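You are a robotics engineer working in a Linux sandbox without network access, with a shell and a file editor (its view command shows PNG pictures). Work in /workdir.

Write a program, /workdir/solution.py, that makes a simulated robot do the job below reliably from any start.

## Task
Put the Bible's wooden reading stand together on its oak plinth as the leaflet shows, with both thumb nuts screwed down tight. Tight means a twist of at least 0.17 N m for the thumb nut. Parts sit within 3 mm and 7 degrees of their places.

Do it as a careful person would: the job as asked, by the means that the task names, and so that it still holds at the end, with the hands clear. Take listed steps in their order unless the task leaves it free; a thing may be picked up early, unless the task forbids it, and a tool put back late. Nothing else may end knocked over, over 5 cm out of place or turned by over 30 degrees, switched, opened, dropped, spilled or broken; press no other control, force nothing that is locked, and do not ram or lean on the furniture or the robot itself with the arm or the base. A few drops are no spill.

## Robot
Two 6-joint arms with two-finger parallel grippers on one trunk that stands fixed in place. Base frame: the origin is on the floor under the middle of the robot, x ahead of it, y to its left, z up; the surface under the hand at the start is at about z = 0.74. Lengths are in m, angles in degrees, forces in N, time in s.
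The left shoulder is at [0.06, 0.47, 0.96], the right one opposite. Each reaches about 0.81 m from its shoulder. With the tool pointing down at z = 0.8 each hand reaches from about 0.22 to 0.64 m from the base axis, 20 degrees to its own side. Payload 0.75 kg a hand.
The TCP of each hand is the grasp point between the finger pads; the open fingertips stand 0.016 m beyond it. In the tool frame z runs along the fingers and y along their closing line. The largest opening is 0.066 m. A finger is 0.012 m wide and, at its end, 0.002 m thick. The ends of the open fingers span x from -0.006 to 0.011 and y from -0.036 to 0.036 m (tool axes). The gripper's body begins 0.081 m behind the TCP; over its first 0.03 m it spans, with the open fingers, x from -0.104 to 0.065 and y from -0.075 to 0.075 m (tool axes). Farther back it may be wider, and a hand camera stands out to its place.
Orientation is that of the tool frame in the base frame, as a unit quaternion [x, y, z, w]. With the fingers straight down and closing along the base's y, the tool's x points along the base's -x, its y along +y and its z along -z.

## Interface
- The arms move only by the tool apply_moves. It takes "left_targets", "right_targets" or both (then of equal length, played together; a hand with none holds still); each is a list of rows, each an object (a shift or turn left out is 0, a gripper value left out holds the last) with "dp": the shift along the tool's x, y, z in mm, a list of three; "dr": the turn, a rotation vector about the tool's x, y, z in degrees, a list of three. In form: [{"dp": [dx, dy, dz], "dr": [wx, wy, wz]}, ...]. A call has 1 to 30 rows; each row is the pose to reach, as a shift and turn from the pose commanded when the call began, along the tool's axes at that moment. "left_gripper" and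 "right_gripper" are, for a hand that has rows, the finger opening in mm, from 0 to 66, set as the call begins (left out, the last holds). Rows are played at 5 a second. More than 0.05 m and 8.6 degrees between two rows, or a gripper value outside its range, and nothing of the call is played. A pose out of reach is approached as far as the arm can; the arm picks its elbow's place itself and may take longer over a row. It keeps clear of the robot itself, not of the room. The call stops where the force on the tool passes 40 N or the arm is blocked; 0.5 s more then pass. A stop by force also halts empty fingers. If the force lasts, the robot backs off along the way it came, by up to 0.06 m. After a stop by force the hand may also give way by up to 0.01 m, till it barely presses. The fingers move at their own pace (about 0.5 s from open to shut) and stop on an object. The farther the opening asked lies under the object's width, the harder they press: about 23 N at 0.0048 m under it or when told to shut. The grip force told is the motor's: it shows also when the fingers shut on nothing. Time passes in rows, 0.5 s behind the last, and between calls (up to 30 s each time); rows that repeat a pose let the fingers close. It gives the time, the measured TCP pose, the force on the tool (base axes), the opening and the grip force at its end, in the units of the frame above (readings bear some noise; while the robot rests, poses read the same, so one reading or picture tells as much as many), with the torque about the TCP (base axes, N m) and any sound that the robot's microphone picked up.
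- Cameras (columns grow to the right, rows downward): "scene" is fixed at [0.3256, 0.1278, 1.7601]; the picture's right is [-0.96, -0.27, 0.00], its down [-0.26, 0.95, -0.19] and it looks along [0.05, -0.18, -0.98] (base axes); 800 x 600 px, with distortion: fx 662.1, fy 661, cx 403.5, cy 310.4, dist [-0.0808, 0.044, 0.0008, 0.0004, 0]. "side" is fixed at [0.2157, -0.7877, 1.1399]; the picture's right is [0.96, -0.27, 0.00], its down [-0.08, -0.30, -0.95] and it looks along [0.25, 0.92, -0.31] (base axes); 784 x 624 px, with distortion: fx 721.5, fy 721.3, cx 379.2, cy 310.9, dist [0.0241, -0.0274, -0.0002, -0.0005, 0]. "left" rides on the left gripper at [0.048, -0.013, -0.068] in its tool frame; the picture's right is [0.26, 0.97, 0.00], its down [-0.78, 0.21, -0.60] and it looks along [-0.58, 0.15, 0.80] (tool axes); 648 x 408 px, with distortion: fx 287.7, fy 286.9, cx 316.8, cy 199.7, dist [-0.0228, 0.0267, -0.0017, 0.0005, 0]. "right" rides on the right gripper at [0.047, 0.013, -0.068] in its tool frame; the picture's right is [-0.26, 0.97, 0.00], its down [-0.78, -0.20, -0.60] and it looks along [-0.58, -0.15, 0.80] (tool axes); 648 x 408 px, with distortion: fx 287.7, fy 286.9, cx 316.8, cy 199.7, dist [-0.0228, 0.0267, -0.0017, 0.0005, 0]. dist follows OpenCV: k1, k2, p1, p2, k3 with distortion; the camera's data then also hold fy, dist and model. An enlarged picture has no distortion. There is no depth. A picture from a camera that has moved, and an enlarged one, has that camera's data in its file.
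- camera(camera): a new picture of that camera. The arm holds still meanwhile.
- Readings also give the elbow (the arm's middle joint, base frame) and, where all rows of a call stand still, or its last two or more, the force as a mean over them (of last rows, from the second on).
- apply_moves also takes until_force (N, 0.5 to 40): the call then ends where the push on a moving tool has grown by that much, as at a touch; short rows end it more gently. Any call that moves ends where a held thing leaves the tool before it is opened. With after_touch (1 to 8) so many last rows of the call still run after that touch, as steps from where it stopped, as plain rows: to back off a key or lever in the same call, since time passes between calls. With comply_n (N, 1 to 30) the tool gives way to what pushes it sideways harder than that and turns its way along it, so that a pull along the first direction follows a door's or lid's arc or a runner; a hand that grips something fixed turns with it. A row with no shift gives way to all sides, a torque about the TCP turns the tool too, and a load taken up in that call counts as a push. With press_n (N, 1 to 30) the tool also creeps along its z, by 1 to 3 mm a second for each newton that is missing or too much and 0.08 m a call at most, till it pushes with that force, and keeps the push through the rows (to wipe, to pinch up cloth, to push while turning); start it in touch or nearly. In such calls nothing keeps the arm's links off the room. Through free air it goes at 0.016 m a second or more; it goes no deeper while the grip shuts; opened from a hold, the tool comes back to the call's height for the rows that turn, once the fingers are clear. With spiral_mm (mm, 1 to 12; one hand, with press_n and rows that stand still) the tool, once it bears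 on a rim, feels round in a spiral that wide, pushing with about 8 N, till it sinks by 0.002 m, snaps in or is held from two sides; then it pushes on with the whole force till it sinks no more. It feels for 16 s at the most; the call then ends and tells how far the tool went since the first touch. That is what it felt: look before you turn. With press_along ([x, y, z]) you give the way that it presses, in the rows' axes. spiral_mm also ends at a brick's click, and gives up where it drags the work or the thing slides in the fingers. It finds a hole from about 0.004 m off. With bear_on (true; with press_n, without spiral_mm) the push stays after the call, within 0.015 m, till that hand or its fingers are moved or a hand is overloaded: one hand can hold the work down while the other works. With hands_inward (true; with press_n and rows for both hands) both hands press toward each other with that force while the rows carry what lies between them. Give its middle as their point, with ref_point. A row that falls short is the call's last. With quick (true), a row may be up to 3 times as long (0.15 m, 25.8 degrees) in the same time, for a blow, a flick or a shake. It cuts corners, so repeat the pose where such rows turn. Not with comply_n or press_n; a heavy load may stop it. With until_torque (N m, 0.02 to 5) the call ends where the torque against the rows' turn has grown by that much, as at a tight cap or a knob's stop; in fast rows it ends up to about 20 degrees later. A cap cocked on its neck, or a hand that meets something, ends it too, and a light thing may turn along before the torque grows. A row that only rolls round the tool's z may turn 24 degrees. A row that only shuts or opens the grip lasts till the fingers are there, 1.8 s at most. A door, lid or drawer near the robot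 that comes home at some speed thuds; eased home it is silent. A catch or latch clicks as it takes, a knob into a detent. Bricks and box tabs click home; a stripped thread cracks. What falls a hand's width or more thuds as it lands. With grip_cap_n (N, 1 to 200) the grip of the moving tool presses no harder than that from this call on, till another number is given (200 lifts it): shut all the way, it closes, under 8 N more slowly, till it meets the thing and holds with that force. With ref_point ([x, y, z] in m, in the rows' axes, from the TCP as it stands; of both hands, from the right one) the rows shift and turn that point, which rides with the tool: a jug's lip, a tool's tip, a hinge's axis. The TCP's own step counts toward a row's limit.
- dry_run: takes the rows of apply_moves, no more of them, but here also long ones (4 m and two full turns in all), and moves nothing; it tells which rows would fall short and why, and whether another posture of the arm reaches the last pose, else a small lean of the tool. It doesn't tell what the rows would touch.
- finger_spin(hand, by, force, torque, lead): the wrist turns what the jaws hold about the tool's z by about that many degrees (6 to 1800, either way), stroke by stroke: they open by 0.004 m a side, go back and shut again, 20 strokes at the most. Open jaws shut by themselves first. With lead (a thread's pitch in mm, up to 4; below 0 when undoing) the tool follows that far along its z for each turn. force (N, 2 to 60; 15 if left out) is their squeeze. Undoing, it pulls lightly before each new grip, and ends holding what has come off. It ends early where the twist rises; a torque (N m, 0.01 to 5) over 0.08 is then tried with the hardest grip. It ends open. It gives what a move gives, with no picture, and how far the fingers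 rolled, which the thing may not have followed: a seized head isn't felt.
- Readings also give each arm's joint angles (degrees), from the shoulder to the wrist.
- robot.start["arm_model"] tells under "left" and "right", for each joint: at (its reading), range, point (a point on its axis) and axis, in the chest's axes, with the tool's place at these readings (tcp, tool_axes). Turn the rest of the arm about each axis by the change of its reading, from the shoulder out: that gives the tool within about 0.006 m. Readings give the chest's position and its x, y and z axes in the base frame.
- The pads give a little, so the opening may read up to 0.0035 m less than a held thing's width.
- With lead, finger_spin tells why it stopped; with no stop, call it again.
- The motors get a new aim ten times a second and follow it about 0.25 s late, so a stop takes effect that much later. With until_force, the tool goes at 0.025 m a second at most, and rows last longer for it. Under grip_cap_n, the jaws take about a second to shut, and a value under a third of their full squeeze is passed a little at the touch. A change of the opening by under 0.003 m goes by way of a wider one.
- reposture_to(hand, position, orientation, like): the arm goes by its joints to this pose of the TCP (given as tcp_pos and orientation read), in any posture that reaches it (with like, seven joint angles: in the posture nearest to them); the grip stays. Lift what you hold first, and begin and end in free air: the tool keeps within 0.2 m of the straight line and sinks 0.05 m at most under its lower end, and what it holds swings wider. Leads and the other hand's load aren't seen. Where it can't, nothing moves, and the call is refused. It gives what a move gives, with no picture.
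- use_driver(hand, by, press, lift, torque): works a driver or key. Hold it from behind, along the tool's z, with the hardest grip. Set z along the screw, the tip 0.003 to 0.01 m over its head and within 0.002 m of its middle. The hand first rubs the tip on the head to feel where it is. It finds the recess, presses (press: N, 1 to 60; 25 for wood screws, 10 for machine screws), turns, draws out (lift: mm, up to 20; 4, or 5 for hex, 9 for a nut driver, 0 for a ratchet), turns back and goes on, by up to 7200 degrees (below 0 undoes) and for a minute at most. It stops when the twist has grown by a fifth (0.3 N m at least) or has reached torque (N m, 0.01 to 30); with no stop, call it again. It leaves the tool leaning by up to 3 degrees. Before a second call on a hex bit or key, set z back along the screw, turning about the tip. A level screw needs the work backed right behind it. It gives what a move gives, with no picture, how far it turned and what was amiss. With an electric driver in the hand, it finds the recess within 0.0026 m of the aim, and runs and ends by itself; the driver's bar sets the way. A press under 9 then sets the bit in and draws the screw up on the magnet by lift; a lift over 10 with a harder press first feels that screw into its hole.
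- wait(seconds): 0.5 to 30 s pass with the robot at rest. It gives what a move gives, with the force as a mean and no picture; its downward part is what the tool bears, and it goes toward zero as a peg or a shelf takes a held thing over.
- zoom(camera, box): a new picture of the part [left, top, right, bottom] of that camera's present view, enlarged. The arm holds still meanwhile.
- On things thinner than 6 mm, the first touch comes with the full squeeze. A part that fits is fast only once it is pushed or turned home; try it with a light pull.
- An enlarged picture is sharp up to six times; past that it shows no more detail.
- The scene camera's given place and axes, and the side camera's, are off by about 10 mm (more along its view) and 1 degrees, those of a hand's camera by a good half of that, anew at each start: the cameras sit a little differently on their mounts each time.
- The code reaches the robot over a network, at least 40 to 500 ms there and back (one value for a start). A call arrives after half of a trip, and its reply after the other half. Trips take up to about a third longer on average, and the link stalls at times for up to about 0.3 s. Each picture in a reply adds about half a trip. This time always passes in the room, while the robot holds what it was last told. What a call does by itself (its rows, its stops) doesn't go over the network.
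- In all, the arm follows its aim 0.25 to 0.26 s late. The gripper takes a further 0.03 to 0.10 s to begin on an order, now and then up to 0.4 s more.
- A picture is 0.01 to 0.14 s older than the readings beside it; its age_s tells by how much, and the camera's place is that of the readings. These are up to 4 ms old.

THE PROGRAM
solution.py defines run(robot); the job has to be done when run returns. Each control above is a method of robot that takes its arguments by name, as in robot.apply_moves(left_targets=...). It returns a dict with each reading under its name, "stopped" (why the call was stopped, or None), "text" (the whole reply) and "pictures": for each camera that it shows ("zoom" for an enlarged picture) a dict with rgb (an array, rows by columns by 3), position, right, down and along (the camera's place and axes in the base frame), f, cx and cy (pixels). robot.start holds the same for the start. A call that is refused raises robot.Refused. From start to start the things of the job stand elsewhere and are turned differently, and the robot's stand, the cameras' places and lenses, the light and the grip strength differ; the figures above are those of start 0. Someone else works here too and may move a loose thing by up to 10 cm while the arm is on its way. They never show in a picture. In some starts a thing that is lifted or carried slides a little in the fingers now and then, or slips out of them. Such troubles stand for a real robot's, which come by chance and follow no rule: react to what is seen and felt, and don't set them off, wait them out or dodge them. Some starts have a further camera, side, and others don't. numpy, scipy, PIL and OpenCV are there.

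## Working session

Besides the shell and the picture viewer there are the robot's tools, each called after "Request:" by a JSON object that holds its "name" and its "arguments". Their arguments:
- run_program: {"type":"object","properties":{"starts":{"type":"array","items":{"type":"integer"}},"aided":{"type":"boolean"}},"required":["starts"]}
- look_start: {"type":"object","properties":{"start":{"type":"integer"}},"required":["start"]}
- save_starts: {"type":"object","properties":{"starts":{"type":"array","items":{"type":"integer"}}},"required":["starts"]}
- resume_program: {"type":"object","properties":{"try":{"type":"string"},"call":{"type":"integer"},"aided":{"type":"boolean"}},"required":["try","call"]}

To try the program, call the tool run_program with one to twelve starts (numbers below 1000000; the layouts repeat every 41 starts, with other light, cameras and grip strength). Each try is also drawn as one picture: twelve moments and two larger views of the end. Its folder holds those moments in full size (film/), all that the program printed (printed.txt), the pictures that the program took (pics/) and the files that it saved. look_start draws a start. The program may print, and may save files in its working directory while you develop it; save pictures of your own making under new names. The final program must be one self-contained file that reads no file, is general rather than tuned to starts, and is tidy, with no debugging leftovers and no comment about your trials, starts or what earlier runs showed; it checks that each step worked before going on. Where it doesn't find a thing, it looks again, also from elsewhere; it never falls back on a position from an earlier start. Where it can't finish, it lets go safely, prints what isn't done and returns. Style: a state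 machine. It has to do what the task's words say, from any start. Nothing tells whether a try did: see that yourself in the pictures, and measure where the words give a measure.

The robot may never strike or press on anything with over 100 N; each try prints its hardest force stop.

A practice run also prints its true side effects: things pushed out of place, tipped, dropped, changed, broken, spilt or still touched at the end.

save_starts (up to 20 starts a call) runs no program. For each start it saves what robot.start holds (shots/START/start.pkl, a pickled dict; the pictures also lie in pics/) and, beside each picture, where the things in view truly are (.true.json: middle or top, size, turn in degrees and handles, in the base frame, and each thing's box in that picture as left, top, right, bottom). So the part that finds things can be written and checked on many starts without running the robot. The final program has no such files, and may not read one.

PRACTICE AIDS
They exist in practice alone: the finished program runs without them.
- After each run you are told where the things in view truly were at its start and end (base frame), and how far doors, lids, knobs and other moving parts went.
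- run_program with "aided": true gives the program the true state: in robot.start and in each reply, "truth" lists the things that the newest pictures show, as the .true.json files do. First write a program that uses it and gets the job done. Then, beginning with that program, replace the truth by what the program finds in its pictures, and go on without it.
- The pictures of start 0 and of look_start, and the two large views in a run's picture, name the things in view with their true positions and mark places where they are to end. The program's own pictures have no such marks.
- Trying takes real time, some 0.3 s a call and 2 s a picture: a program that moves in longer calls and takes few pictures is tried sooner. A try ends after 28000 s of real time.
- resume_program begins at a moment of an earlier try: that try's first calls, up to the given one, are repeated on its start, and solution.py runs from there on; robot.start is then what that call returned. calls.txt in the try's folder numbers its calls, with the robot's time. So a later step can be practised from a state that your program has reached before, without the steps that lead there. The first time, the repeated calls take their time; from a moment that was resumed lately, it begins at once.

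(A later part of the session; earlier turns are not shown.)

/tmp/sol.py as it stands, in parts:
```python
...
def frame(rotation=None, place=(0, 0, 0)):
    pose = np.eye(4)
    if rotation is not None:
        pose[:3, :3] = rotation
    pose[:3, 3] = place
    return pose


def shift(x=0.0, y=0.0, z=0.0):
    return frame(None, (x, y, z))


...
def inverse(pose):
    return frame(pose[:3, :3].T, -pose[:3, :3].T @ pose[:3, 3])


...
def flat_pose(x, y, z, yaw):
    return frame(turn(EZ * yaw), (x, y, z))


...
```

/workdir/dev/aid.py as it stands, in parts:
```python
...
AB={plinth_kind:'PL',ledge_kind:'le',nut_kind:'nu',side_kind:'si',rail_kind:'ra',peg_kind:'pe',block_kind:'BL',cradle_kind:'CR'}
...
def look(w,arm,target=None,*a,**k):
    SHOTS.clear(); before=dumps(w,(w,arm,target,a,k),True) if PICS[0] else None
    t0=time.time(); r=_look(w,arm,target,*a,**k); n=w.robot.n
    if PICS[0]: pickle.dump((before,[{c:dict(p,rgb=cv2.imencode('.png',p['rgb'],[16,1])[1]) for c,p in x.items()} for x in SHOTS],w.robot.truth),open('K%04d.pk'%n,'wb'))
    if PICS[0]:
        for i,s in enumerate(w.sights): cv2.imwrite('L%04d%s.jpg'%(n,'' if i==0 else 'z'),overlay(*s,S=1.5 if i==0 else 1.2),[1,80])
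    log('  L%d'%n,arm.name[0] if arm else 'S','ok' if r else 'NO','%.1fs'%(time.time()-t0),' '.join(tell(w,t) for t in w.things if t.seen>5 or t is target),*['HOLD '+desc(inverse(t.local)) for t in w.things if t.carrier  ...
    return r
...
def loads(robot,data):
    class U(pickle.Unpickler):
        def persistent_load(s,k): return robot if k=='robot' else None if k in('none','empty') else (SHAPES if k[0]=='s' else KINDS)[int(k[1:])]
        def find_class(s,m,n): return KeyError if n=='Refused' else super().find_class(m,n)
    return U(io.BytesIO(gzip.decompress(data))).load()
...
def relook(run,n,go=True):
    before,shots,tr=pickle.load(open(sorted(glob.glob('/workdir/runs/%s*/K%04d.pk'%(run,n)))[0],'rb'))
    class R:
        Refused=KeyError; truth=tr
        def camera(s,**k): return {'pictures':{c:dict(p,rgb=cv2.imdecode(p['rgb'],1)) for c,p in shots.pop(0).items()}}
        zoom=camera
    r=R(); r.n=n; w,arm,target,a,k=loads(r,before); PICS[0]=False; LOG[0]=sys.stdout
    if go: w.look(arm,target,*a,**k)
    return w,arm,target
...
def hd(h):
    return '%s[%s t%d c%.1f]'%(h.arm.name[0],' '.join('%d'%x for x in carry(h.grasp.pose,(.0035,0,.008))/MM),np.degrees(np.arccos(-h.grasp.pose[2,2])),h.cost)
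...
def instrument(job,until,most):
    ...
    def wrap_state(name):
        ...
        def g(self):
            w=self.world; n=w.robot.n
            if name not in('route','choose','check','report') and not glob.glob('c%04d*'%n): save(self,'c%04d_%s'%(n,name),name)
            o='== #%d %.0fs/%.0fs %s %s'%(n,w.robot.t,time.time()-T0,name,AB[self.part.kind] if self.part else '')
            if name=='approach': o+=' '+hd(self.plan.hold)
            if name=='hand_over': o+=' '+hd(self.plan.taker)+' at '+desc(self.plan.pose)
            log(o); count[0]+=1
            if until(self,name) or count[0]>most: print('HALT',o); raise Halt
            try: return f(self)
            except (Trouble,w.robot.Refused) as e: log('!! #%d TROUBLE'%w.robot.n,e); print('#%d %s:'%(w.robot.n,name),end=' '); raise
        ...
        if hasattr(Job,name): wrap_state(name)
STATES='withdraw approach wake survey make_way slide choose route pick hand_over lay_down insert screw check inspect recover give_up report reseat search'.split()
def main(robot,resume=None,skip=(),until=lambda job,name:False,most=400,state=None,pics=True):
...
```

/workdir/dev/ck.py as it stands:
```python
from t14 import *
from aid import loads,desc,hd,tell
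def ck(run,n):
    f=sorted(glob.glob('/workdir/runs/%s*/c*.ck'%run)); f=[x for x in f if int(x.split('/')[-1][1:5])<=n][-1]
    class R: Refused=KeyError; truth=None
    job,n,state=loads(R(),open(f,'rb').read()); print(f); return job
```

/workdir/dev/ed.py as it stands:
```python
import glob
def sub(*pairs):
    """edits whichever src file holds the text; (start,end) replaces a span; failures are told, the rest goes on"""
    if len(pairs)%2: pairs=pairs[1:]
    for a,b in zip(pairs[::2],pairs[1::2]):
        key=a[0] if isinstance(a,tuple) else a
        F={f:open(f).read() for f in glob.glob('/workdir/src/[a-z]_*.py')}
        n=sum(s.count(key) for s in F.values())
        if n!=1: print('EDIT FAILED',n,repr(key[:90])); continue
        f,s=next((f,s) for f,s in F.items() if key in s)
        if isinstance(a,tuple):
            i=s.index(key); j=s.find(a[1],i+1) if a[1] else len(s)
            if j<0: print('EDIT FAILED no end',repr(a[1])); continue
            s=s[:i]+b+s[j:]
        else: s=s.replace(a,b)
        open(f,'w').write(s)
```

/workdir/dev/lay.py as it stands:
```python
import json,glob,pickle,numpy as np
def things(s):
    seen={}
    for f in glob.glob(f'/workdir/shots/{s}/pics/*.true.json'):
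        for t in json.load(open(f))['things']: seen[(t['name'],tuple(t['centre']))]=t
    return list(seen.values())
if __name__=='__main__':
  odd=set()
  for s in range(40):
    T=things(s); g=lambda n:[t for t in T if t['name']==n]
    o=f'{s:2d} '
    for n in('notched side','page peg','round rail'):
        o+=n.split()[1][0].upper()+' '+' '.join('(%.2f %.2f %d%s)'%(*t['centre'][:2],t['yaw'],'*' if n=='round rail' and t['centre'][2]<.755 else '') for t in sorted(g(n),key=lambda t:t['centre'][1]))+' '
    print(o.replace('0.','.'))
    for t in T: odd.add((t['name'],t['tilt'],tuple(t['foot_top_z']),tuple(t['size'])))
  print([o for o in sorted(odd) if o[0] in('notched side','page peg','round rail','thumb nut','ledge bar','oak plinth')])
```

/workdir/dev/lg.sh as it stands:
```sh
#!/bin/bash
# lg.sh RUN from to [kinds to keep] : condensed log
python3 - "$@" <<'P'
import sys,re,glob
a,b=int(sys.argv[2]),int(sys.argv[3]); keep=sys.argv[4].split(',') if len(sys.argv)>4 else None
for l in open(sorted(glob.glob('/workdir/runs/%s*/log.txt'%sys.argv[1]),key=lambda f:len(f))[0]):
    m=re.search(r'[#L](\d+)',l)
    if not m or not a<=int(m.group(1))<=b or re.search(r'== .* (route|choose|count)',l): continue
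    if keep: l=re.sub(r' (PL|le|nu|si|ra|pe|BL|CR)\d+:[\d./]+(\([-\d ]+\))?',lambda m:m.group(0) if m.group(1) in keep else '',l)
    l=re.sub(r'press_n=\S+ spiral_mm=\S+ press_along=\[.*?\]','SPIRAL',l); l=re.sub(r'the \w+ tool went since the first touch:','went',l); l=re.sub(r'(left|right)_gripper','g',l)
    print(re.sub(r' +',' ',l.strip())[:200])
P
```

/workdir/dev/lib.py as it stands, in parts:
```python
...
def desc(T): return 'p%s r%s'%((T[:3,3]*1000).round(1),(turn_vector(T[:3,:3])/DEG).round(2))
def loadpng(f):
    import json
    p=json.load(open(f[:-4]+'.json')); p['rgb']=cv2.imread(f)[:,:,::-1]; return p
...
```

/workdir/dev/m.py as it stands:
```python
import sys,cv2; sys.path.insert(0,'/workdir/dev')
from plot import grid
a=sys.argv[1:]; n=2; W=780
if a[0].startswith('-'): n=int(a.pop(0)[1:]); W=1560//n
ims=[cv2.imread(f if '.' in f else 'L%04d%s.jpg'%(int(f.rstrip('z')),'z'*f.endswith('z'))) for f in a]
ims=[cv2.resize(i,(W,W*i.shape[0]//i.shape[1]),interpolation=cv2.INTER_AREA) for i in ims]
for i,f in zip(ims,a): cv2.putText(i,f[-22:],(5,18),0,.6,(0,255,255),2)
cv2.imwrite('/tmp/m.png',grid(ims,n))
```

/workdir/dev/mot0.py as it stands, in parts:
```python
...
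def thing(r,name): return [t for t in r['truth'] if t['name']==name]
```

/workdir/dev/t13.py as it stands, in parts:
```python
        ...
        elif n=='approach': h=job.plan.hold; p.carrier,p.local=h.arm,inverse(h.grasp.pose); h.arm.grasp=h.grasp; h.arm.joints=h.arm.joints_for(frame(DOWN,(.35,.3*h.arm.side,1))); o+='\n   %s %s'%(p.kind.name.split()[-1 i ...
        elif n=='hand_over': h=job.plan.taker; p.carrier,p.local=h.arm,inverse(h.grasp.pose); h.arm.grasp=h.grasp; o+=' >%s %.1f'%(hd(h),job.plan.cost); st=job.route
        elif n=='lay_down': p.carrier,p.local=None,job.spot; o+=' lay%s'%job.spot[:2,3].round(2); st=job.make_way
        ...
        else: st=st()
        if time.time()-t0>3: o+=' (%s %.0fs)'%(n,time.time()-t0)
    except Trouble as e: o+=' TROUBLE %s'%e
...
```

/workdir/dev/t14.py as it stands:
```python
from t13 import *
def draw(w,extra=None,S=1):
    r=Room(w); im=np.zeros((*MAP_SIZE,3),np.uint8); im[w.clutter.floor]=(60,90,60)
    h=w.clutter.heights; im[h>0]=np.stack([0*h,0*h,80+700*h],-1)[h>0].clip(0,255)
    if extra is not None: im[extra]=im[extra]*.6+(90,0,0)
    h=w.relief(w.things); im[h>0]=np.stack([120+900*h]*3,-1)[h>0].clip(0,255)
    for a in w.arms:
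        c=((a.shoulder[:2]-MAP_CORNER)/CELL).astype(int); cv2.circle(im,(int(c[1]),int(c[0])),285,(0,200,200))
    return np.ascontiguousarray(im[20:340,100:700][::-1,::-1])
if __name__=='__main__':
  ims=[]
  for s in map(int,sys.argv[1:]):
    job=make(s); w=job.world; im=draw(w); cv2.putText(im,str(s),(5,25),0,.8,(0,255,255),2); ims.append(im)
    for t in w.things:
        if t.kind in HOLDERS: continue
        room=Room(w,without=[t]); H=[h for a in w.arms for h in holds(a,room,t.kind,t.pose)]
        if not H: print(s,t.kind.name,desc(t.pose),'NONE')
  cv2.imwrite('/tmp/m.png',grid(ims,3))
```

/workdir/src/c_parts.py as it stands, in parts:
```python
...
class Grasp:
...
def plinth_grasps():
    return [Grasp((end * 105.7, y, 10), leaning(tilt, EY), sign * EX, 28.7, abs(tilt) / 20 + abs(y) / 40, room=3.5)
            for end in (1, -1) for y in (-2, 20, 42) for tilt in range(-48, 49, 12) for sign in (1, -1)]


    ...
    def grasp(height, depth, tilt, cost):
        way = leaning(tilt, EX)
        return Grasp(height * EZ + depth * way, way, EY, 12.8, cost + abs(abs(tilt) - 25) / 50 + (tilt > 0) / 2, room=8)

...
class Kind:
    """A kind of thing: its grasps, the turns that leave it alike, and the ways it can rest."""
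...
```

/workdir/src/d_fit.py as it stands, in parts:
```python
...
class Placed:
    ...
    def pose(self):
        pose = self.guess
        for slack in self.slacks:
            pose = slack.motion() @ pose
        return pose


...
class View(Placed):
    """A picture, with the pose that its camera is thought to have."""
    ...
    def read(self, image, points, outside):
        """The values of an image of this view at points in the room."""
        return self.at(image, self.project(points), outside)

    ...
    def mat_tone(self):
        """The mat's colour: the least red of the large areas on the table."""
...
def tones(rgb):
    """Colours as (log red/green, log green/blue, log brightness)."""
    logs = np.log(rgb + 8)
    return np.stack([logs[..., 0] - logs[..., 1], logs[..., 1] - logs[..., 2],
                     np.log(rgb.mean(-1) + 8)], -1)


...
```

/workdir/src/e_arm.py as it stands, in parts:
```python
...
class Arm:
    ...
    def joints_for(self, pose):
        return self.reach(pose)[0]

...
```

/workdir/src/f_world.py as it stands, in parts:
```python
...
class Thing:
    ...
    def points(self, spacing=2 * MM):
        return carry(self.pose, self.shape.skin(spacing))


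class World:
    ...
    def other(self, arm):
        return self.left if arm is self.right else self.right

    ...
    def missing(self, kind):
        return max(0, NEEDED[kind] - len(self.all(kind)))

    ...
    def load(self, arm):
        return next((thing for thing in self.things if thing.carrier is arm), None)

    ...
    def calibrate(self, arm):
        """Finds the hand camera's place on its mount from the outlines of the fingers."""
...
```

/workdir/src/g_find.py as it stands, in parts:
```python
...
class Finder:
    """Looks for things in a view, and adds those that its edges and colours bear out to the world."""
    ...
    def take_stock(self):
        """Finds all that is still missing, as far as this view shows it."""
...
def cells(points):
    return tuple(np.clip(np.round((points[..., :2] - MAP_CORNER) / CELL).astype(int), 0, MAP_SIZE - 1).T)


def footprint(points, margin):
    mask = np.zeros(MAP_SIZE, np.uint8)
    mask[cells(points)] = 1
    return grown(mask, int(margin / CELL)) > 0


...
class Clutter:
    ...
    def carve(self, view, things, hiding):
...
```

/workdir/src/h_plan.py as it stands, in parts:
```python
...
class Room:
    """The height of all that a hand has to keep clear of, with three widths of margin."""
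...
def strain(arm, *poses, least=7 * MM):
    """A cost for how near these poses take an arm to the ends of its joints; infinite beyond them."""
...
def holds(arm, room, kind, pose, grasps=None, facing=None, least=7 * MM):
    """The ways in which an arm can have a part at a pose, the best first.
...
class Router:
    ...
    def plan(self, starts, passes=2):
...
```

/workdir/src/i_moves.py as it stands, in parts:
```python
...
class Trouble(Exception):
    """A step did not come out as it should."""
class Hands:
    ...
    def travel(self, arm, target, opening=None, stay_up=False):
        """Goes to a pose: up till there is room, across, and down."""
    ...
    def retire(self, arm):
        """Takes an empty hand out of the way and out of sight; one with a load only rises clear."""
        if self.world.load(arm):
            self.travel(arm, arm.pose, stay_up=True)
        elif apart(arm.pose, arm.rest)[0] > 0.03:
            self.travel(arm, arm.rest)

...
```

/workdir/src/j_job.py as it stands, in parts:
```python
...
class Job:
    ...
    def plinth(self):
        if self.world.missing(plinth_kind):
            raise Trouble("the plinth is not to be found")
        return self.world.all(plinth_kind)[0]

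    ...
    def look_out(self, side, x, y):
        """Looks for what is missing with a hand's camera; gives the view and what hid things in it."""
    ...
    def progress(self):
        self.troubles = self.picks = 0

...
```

View /tmp/m.png

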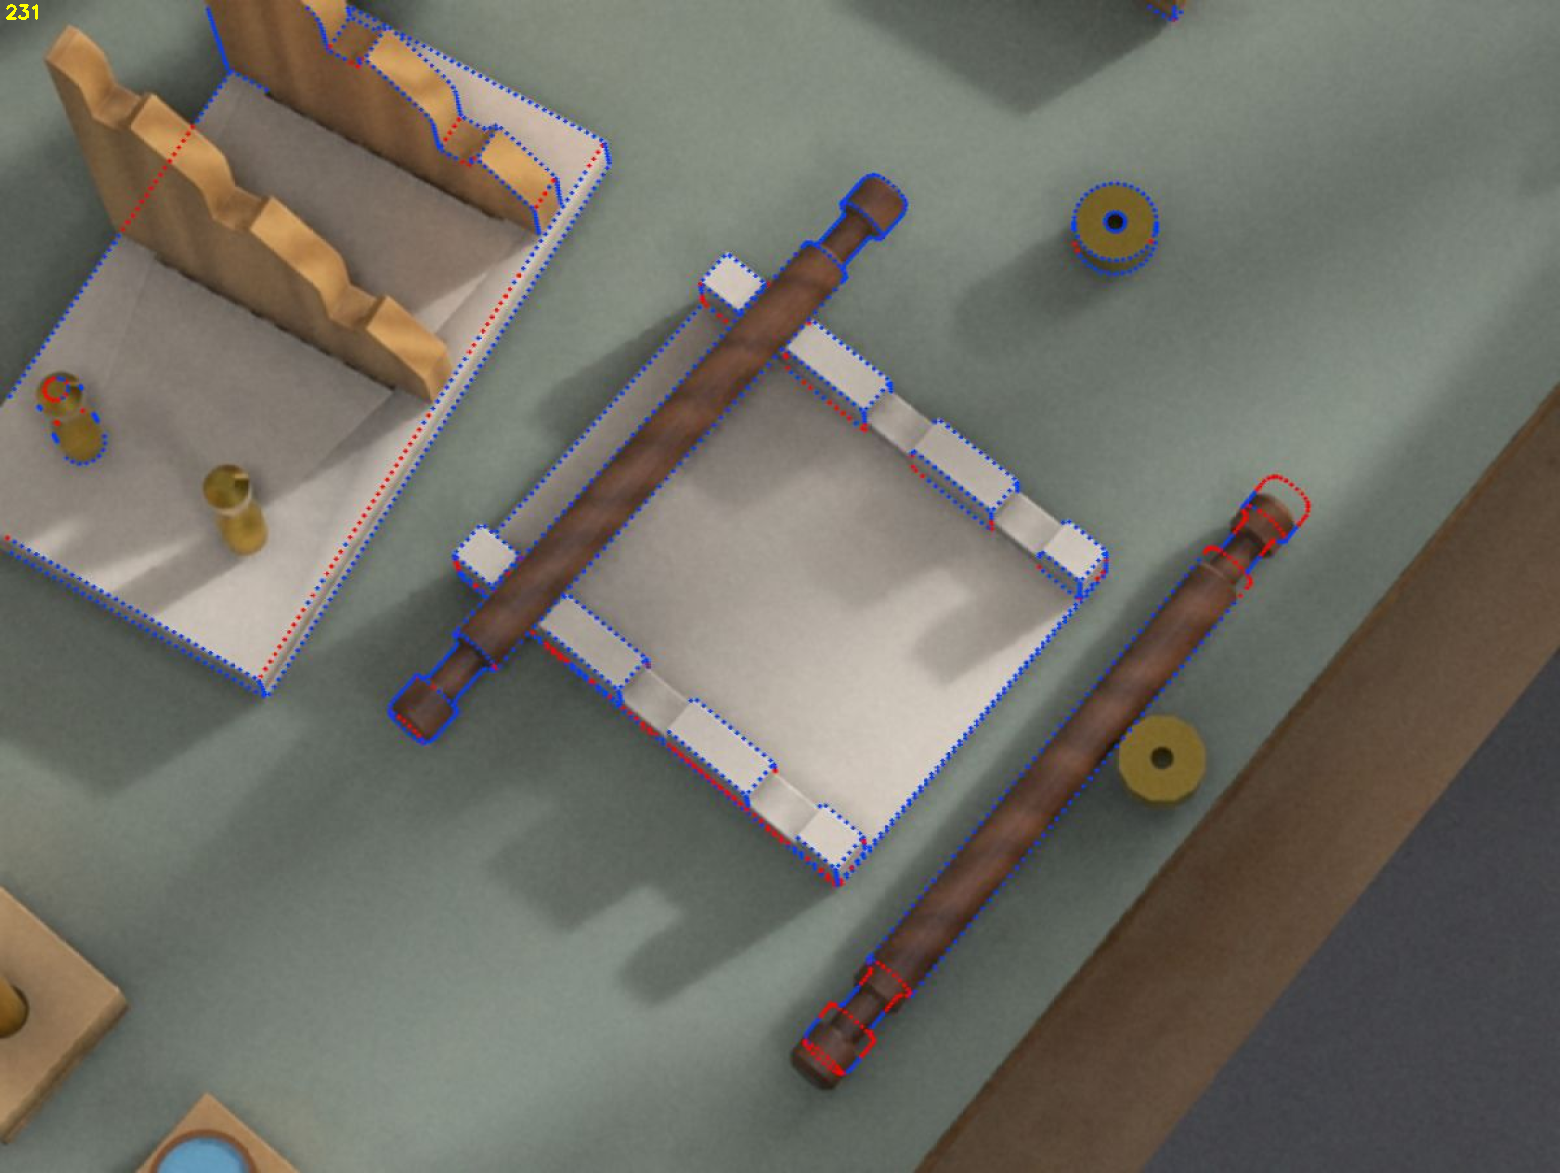

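```bash
cd /workdir/dev; cat > /tmp/e.py <<'E'
from ed import sub
sub('''        body.support = float(agreement[mine] @ weight[mine]) / (body.seen + 1e-9)
        shares = weight[mine, None] * (outward[mine] @ body.pose[:3, :3]) ** 2
        body.axes = shares.sum(0), agreement[mine] @ shares
''','''        overall = float(agreement[mine] @ weight[mine]) / (body.seen + 1e-9)
        ends = weight[mine] * (outward[mine] @ body.pose[:3, 0]) ** 2
        body.support = min(overall, 0.13 + float(agreement[mine] @ ends + 3 * overall) / (ends.sum() + 3))
''',
'''    of those that the pictures bear out (support).
''','''    of those that the pictures bear out (support). A long thing's sides fit anywhere
    along it, so its support is never much more than that of its ends.
''',
'''        self.see(hold.arm, thing)

    def close_on''','''        self.see(hold.arm, thing, thing.kind.seen_from_above)

    def close_on''',
'''plinth_kind = Kind("plinth", PLINTH, plinth_grasps())''','''plinth_kind = Kind("plinth", PLINTH, plinth_grasps(), seen_from_above=True)''',
'''                     for x in steps for z in steps for degrees in range(-30, 31, 10)]
''','''                     for x in steps for z in steps for degrees in range(-30, 31, 10)]
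            poses += [load.pose @ shift(x) for x in np.arange(-0.1, 0.1, 0.008)]
''',
'''def first_holds(world, part):''','''def first_holds(world, part, without=()):''',
'''    room = Room(world, without=[part])
    for grasps in''','''    room = Room(world, without=[part, *without])
    for grasps in''',
('''        starts = first_holds(world, part)
        if not starts:''','''        plan = spot = None'''),'''        starts = first_holds(world, part)
        if not starts:
            return self.unblock
''',
'''        if not plan:
            raise Trouble(f"there is no way on for the {part.kind.name}")
''','''        if not plan and not part.held:
            return self.unblock
        if not plan:
            raise Trouble(f"there is no way on for the {part.kind.name}")
''',
'''    def approach(self):
''','''    def unblock(self):
        """Has a loose part that bars the way to this one laid aside, or sizes up what else stands round it."""
        world, part = self.world, self.part
        around = footprint(part.points(), 0.04)
        loose = [thing for thing in world.things if thing.kind in (ledge_kind, nut_kind, rail_kind) and thing is not part
                 and thing not in self.seated.values() and around[cells(thing.points())].any()]
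        loose.sort(key=lambda thing: ease_of(first_holds(world, part, [thing])))
        freed = next((thing for thing in loose if first_holds(world, thing)
                      and ease_of(first_holds(world, part, [thing])) < ease_of(first_holds(world, part))), None)
        self.unblockings += 1
        if freed and self.unblockings <= 3:
            self.part, self.goal, self.keep_free = freed, None, self.keep_free | around
        elif not part.sized_up:
            part.sized_up = True
            self.look_round(part.pose[:3, 3])
        else:
            raise Trouble(f"no hand can get at the {part.kind.name}")
        return self.route

    def look_round(self, point):
        """Looks at a point from each side within reach, which shows how low the things round it are."""
        for arm in self.world.arms:
            for yaw in np.array([-90, -45, 0, 45, 90, 180]) * DEG:
                tool = flat_pose(*point[:2], 0.99, yaw) @ frame(DOWN, (-0.14, 0, 0))
                if strain(arm, tool) < 1:
                    view, hiding = self.look_from(arm, tool)
                    self.world.clutter.carve(view, self.world.things, hiding)

    def approach(self):
''',
('''    def look_out(self, side, x, y):''','''    def make_way'''),'''    def look_out(self, side, x, y):
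        return self.look_from(self.world.left if side > 0 else self.world.right, frame(DOWN, (x, y, 1.0)))

    def look_from(self, arm, tool):
        """Looks for what is missing with a hand's camera; gives the view and what hid things in it."""
        world = self.world
        self.hands.retire(world.other(arm))
        self.hands.travel(arm, tool)
        if arm.mat is None and not world.calibrate(arm):
            print(f"The {arm.name} camera's place on its mount is taken as built.")
        for radius in (70, 24):
            world.look(arm, radius=radius)
        Finder(world, world.view, arm).take_stock()
        return world.view, world.hiding(arm)

''',
'''        self.troubles = self.picks = self.inspections = 0
''','''        self.troubles = self.picks = self.unblockings = self.inspections = 0
''',
'''        self.troubles = self.picks = 0
''','''        self.troubles = self.picks = self.unblockings = 0
''',
'''        self.proved = False
''','''        self.proved = self.sized_up = False
''',
'''        return min((hold.cost for hold in first_holds(self.world, part)), default=100) + 10 * distance
''','''        return least_cost(first_holds(self.world, part)) + 10 * distance
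''',
'''def hands_clear(giver''','''def least_cost(options, otherwise=100):
    return min((option.cost for option in options), default=otherwise)


def hands_clear(giver''',
'''        cost += min((hold.cost for hold in holds(world.right, room, thing.kind, pose, plain)), default=6) if plain else 0
''','''        cost += least_cost(holds(world.right, room, thing.kind, pose, plain), 6) if plain else 0
''')
E
./py /tmp/e.py; sed -i 's/ease_of(/least_cost(/g' ../src/j_job.py; sed -i "s/^STATES='withdraw/STATES='unblock withdraw/" aid.py
cat > t18.py <<'E'
"""offline planner from the checkpoint after a real survey"""
from t14 import *
from aid import loads
def walk(job,st=None,verbose=False):
    w=job.world; st=st or job.make_way; o=''; T0=time.time()
    for t in w.things: t.__dict__.setdefault('sized_up',False)
    job.__dict__.setdefault('unblockings',0)
    job.look_round=lambda p: out.append('LOOKROUND')
    out=[]
    try:
      for it in range(200):
        n=st.__name__; p=job.part; t0=time.time()
        if n=='slide': job.plinth.put(job.way[1][-1]); o+='\n   SLIDE%s'%(job.plinth.pose[:2,3].round(2)); st=job.make_way
        elif n=='approach': h=job.plan.hold; p.carrier,p.local=h.arm,inverse(h.grasp.pose); h.arm.grasp=h.grasp; h.arm.joints=h.arm.joints_for(frame(DOWN,(.35,.3*h.arm.side,1))); o+='\n   %s %s'%(AB[p.kind],hd(h)); st=job.route
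        elif n=='hand_over': h=job.plan.taker; p.carrier,p.local=h.arm,inverse(h.grasp.pose); h.arm.grasp=h.grasp; o+=' >%s %.1f'%(hd(h),job.plan.cost); st=job.route
        elif n=='lay_down': p.carrier,p.local=None,job.spot; o+=' lay%s'%job.spot[:2,3].round(2); st=job.make_way
        elif n=='insert': p.carrier,p.local=job.plinth,STEPS[job.step][1]; job.seated[job.step]=p; o+=' in %.1f'%job.plan.cost; job.progress(); st=job.choose
        elif n in('screw','check'): job.seated[job.step]=p; st=job.choose
        elif n=='inspect': break
        else:
            if n=='unblock': o+='\n   UNBLOCK:%s'%AB[p.kind]
            st=st()
            if out: o+='\n   '+out.pop()
        if time.time()-t0>5: o+=' (%s %.0fs)'%(n,time.time()-t0)
    except Trouble as e: o+='\n TROUBLE %s %s'%(e,job.part and job.part.pose[:3,3].round(3))
    return '%.0fs '%(time.time()-T0)+(o if verbose else ' '.join(x.strip() if x.split()[0][:2].isupper() else x.split()[0]+':'+''.join(c[0] for c in x.replace('>',' ').split() if c[:2] in('l[','r['))+('_' if 'lay' in x else '') for x in o.split('\n') if x.strip()))
if __name__=='__main__':
  V='-v' in sys.argv
  for run in [a for a in sys.argv[1:] if a!='-v']:
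    run,_,n=run.partition(':')
    for d in sorted(glob.glob('/workdir/runs/%s*'%run)):
        f=sorted(glob.glob(d+'/c*.ck')); f=[x for x in f if int(x.split('/')[-1][1:5])<=int(n)][-1] if n else [x for x in f if 'make_way' in x][0]
        class R: Refused=KeyError; truth=None
        job,_,state=loads(R(),open(f,'rb').read()); w=job.world
        print(d.split('/')[-1],[k.name for k in NEEDED if w.missing(k)] or '',walk(job,verbose=V),flush=True)
E
./py t18.py 036_start14:629 036_start21 036_start5 036_start32 036_start14
```

```text
036_start14  9s UNBLOCK:nu ra:r_ nu:r_ nu:r si:r si:lr ra:r ra:r ra:r pe:lr pe:lr
036_start21  7s le:r_ nu:r_ SLIDE[ 0.48 -0.33] le:r nu:r nu:r si:rlr si:lr ra:r ra:r UNBLOCK:ra LOOKROUND UNBLOCK:ra TROUBLE no hand can get at the round rail [0.543 0.187 0.748]
036_start5  13s le:r_ ra:r_ nu:r_ nu:r_ SLIDE[ 0.39 -0.21] le:r nu:r nu:r si:lr si:lr ra:lr ra:lr ra:r pe:lr pe:lr
036_start32  10s le:r_ nu:r_ SLIDE[ 0.39 -0.19] le:r nu:r nu:r si:lr si:lr ra:lr ra:lr ra:lr pe:l pe:lr
036_start14  15s le:r_ SLIDE[ 0.45 -0.28] le:r nu:r UNBLOCK:nu ra:r_ nu:r_ nu:r si:r si:rlr ra:r ra:r ra:r pe:lr UNBLOCK:pe LOOKROUND UNBLOCK:pe TROUBLE no hand can get at the page peg [0.526 0.299 0.746]
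```

```bash
cd /workdir/dev; ./lg.sh 036_start14 0 45 | cut -c1-260; cat > /tmp/t.py <<'E'
from ck import *
job=ck('036_start14',45); w=job.world
for t in w.things: print(t.kind.name,desc(t.pose),t.carrier and t.carrier.kind.name)
print(w.scene_known,desc(w.scene_error))
E
./py /tmp/t.py; cd ../runs/036_start14; ls pics | head -24 | grep png
```

```text
== #0 0s/0s wake
#1 2s n7 l [ 320.5 578.8 1031.5] F[9 4 4] o65.9 tz-0.01
#2 5s n11 r [ 320.2 -580.9 1034.2] F[ 8 -5 4] o65.9 tz0.00
== #2 5s/2s survey
#36 46s n14 l [358.2 199.4 996.6] F[-8 8 -2] o65.9 tz-0.01
#37 47s n2 l [359.1 198.2 996.7] F[-7 5 -2] o19.9 tz-0.01 g=20.0
#39 50s n2 l [359.1 198. 996.9] F[-3 2 -2] o65.7 tz-0.02 g=66.0
L41 l ok 1.1s CR131:0.74/0.8 ra204:0.89/0.9(-28 9 -0)
L42 l ok 0.9s CR132:0.79/0.9 ra204:0.89/0.9(-27 9 -0)
#43 63s n12 l [ 379.3 513.6 1000.3] F[12 1 4] o65.7 tz0.05
L44 l ok 1.2s
L45 l ok 0.8s
/workdir/runs/036_start14/c0002_survey.ck
False p[0. 0. 0.] r[0. 0. 0.]
000_left.png
000_right.png
000_scene.png
000_side.png
004_scene.png
005_zoom.png
006_zoom.png
007_zoom.png
008_zoom.png
009_zoom.png
011_zoom.png
012_zoom.png
```

```bash
cd /workdir/dev; ./lg.sh 036_start14 45 62 | cut -c1-260; cat > /tmp/t.py <<'E'
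from ck import *
job=ck('036_start14',60); w=job.world
for t in w.things: print(t.kind.name,desc(t.pose),t.carrier and t.carrier.kind.name)
print(w.scene_known,desc(w.scene_error))
from lay import things
for t in things(14):
    if t['name'] in KD: print(t['name'],t['centre'],t['yaw'])
E
./py /tmp/t.py; cd ../runs/036_start14; ls pics | head -84 | grep png | tr '\n' ' '; python3 ../../dev/m.py -2 pics/004_scene.png pics/005_zoom.png pics/006_zoom.png pics/007_zoom.png
```

```text
L45 l ok 0.8s
#46 71s n4 l [ 336.8 574.3 1029.7] F[ 3 2 -2] o65.7 tz-0.02
#47 75s n16 r [ 357.2 -151.3 993.9] F[-8 -9 -2] o65.9 tz0.00
#48 77s n2 r [ 357.7 -149.9 994.3] F[ -8 -10 -4] o20.2 tz-0.02 g=20.0
#50 79s n2 r [ 357.8 -149.7 994.4] F[-7 -7 -1] o65.7 tz0.01 g=66.0
L52 r ok 1.1s PL410:0.83/1.0(-24 13 -0) CR174:0.90/0.9(-26 13 1) ra173:0.93/0.9(-26 13 -0) le261:0.81/0.8(-25 13 0) nu49:0.99/1.0(-26 13 0) ra139:0.77/0.7(-26 13 0)
L53 r ok 1.3s PL410:0.83/1.0(-24 13 -0) CR174:0.90/0.9(-26 13 1) ra173:0.93/0.9(-26 13 -0) le261:0.81/0.8(-25 12 0) nu49:0.99/1.0(-26 13 0) ra139:0.76/0.8(-26 12 0)
#54 90s n11 r [ 334.6 -427.1 1001.3] F[12 1 3] o65.7 tz-0.02
L55 r ok 1.3s PL326:0.79/1.0(-25 11 -0) le211:0.85/0.8(-26 11 0) ra104:0.77/0.8(-26 12 0)
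L56 r ok 0.9s PL327:0.79/0.9(-25 11 -0) le211:0.86/0.8(-26 11 0) ra105:0.77/0.8(-26 11 0)
#57 98s n11 r [ 250.3 -137.9 993.5] F[-6 -9 -4] o65.7 tz-0.03
L58 r ok 1.6s PL389:0.80/1.0(-24 12 -0) CR228:0.82/1.0(-27 12 1) ra77:0.91/0.6(-27 13 -0) le198:0.85/0.8(-26 12 0) nu61:0.96/1.0(-27 13 0) nu31:0.70/1.0(-27 12 0) ra149:0.91/0.8(-28 13 0) ra235:0.70/0
L59 r ok 1.5s PL385:0.79/1.0(-24 12 -0) CR231:0.81/1.0(-27 12 1) ra77:0.92/0.6(-27 13 -0) le197:0.84/0.8(-26 12 0) nu61:0.96/1.0(-27 13 0) nu30:0.67/1.0(-27 12 0) ra149:0.92/0.7(-28 13 0) ra236:0.69/0
#60 111s n17 r [ 353.7 -589.5 1031.3] F[11 -4 2] o65.7 tz-0.03
#61 115s n17 l [255.7 143.6 997.3] F[-6 8 -3] o65.7 tz-0.01
L62 l ok 1.6s CR214:0.85/0.9(-29 11 1) ra110:0.86/0.8(-30 11 -0) nu14:0.69/1.0(-29 10 0) ra163:0.87/0.7(-30 11 0) pe109:0.66/0.8(4 9 -29) pe100:0.76/0.9(-52 159 -29) si194:0.22/0.6(111 -10 -6)
/workdir/runs/036_start14/c0002_survey.ck
False p[0. 0. 0.] r[0. 0. 0.]
oak plinth [0.535, -0.274, 0.762] 90.0
notched side [0.536, 0.056, 0.816] -80.0
page peg [0.496, 0.115, 0.775] -80.0
notched side [0.546, -0.003, 0.816] -80.0
page peg [0.551, 0.125, 0.775] -80.0
round rail [0.274, 0.024, 0.748] 90.0
round rail [0.306, -0.347, 0.748] 113.0
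round rail [0.421, 0.023, 0.76] -90.0
ledge bar [0.383, -0.295, 0.747] -100.0
thumb nut [0.364, -0.119, 0.747] -10.0
thumb nut [0.252, 0.0, 0.747] 143.0
000_left.png 000_right.png 000_scene.png 000_side.png 004_scene.png 005_zoom.png 006_zoom.png 007_zoom.png 008_zoom.png 009_zoom.png 011_zoom.png 012_zoom.png 013_zoom.png 014_zoom.png 016_zoom.png 017_zoom.png 018_zoom.png 019_zoom.png 021_zoom.png 022_zoom.png 023_zoom.png 024_zoom.png 025_zoom.png 027_zoom.png 028_zoom.png 029_zoom.png 030_zoom.png 031_zoom.png 033_zoom.png 034_zoom.png 035_zoom.png 036_zoom.png 037_zoom.png 039_zoom.png 040_zoom.png 041_zoom.png 042_zoom.png 046_left.png 048_left.png 049_left.png 050_left.png 054_left.png 
```

View /tmp/m.png

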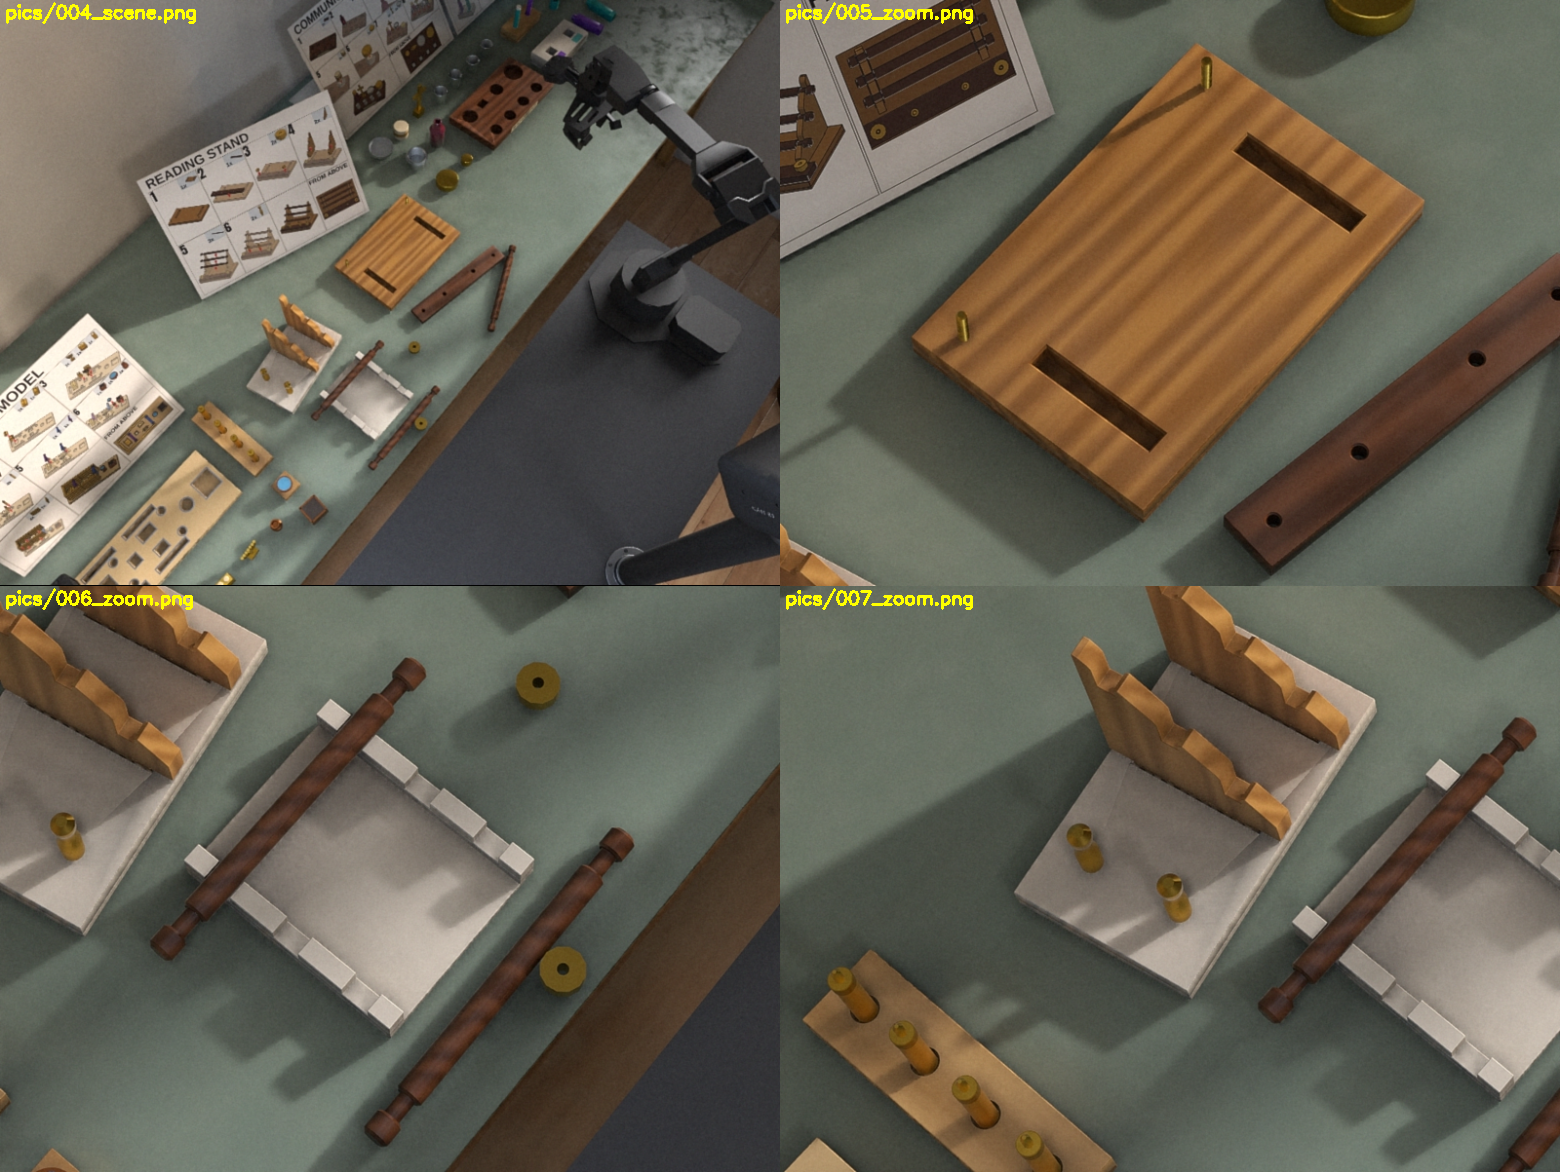

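```bash
cd /workdir/dev; cat > /tmp/t.py <<'E'
from t13 import *
d='/workdir/runs/036_start14/pics/'
v=View(loadpng(d+'004_scene.png')); v.mat=v.mat_tone(); print(v.mat)
z=View(loadpng(d+'007_zoom.png'),mat=v.mat)
pal=np.array([(60,120,60),(60,160,230),(40,40,140),(0,230,230),(255,255,255),(0,0,0)],np.uint8)
t=tones(z.rgb)-z.mat
for p in((380,260),(330,250),(300,300),(480,120),(420,340),(700,420),(200,250),(60,300),(100,100)): print(p,t[p[1],p[0]].round(2))
cv2.imwrite('/tmp/m.png',np.hstack([pal[v.materials],pal[z.materials]]))
E
./py /tmp/t.py; ls; cat t10.py t11.py 2>/dev/null | head -70
```

```text
[-0.065  0.114  4.819]
(380, 260) [ 0.14 -0.02 -0.1 ]
(330, 250) [ 0.15 -0.02 -0.08]
(300, 300) [ 0.15 -0.03 -0.08]
(480, 120) [ 0.37  0.23 -0.98]
(420, 340) [0.19 0.05 0.07]
(700, 420) [ 0.12 -0.04  0.29]
(200, 250) [-0.02  0.02 -0.45]
(60, 300) [ 0.02 -0.   -0.4 ]
(100, 100) [-0.01 -0.01 -0.12]
__pycache__
aid.py
aid_old.py
batch.py
build.sh
ck.py
ed.py
exp1.py
exp10.py
exp2.py
exp3.py
exp4.py
exp5.py
exp6.py
exp7.py
exp8.py
exp9.py
fallback_033.py
go.sh
kin0.py
lay.py
lg.sh
lib.py
m.py
mot0.py
pfit.py
plot.py
py
rep.py
rl.py
shapes.py
sum.sh
t1.py
t10.py
t11.py
t12.py
t13.py
t14.py
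t15.py
t16.py
t17.py
t18.py
t2.py
t3.py
t4.py
t5.py
t6.py
t7.py
t8.py
t9.py
from lib import *
from lay import things
from aid import SH
import json
print({t['name']:t['size'] for s in range(6) for t in things(s) if t['name'] not in SH})
def bodies(s): return [Body(SH[t['name']],tpose(t,t['name']!='round rail')) for t in things(s) if t['name'] in SH]
D=[]
for s in range(40):
  st=pickle.load(open(f'/workdir/shots/{s}/start.pkl','rb'))
  class Rb: start=st
  arms=[Arm(Rb,n) for n in('left','right')]
  hide=[]
  for a in arms:
    e,wr,T=a.links(a.joints); sh=Shape(BLACK)
    for p,q in((a.shoulder,e),(e,wr)): sh.turned(p/MM,unit(q-p),[(-50,60),(length(q-p)/MM+50,60)])
    hide+=[Body(sh,np.eye(4),measured=False),Body(PALM,T,measured=False,margin=.02),Body(finger_shape(.066),T,measured=False,margin=.01)]
  for cam in('scene','left','right'):
    p=st['pictures'][cam]; sl=Slack(p['position'],10,1 if cam=='scene' else 3); v=View(p,None,[sl]); B=bodies(s)
    H=hide if cam=='scene' else [Body(finger_shape(.066),camera_pose(p)@inverse(nominal_mount(1 if cam=='left' else -1)),[sl],measured=False,margin=.012)]
    try: fit([(v,B+H)],30 if cam=='scene' else 50)
    except Exception as ex: continue
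    seen=sum(b.seen for b in B); sup=sum(b.seen*b.support for b in B)/(seen+1e-9)
    if sup<.55 or seen<150: continue
    t,sh=rays(v,2); eye=v.pose[:3,3]; r,m,n=cast(eye,t,B+H); m=m.reshape(sh).astype(np.uint8)
    g=eye+(t-eye)*((TABLE-eye[2])/np.minimum(t[:,2]-eye[2],-1e-3))[:,None]
    pl=[b for b in B if b.shape is PLINTH][0].guess[:3,3]
    region=((g[:,0]>.31)&(g[:,0]<pl[0]-.03)&(g[:,1]<.25)&(g[:,1]>-.6)).reshape(sh)
    T=tones(v.rgb[::2,::2]); k=np.ones((3,3),np.uint8)
    masks={c:cv2.erode((m==c).astype(np.uint8),k)>0 for c in range(5)}; masks[0]&=region
    if masks[0].sum()<500: continue
    ref=np.median(T[masks[0]],0)
    if cam=='scene':
        tt=cast(eye,t,[Body(PALM,h.guess,margin=-.008) for h in hide if h.shape is PALM])[1].reshape(sh); masks[5]=tt==BLACK
    else:
        masks[5]=cast(eye,t,[Body(H[0].shape,H[0].pose,margin=-.005)])[1].reshape(sh)==BLACK
    D.append((s,cam,ref,{c:T[masks[c]][np.random.permutation(masks[c].sum())[:300]] for c in range(6)}))
    if cam=='scene': print(s,'%.2f'%sup,ref.round(2),(sl.scale@sl.value/np.r_[[MM]*3,[DEG]*3]).round(1))
pickle.dump(D,open('/tmp/col.pkl','wb')); print(len(D))
from lib import *
D=pickle.load(open('/tmp/col.pkl','rb'))
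print('ref spread',np.array([d[2] for d in D]).mean(0),np.array([d[2] for d in D]).std(0))
X={c:np.vstack([d[3][c]-d[2] for d in D]) for c in range(6)}
cols=[(0,160,0),(0,140,255),(30,30,150),(0,220,220),(255,100,100),(0,0,0)]
ps=[]
for a,b in((0,1),(0,2),(1,2)):
    im=np.full((500,500,3),255,np.uint8); lo=np.array([-.3,-.4,-2.2]); hi=np.array([1,1.6,.9])
    for k in range(1500):
      for c in range(6):
        x=X[c][np.random.randint(len(X[c]))]; u=(x-lo)/(hi-lo)*500; cv2.circle(im,(int(u[a]),500-int(u[b])),1,cols[c],-1)
    ps.append(im)
cv2.imwrite('/tmp/m.png',grid(ps,3))
for c in range(6):
    x=X[c]; m=np.median(x,0); C=np.cov(x.T)
    for it in range(6):
        d=np.einsum('ni,ij,nj->n',x-m,np.linalg.inv(C),x-m); k=d<9; m=x[k].mean(0); C=np.cov(x[k].T)*1.1
    s=np.sqrt(np.diag(C)); print(c,len(x),k.mean().round(2),m.round(2),s.round(3),(C/np.outer(s,s))[[0,0,1],[1,2,2]].round(2))Traceback (most recent call last):
  File "/tmp/t.py", line 8, in <module>
    cv2.imwrite('/tmp/m.png',np.hstack([pal[v.materials],pal[z.materials]]))
                             ~~~~~~~~~^^^^^^^^^^^^^^^^^^^^^^^^^^^^^^^^^^^^^
    return _nx.concatenate(arrs, 1, dtype=dtype, casting=casting)
           ~~~~~~~~~~~~~~~^^^^^^^^^^^^^^^^^^^^^^^^^^^^^^^^^^^^^^^
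ValueError: all the input array dimensions except for the concatenation axis must match exactly, but along dimension 0, the array at index 0 has size 600 and the array at index 1 has size 602
```

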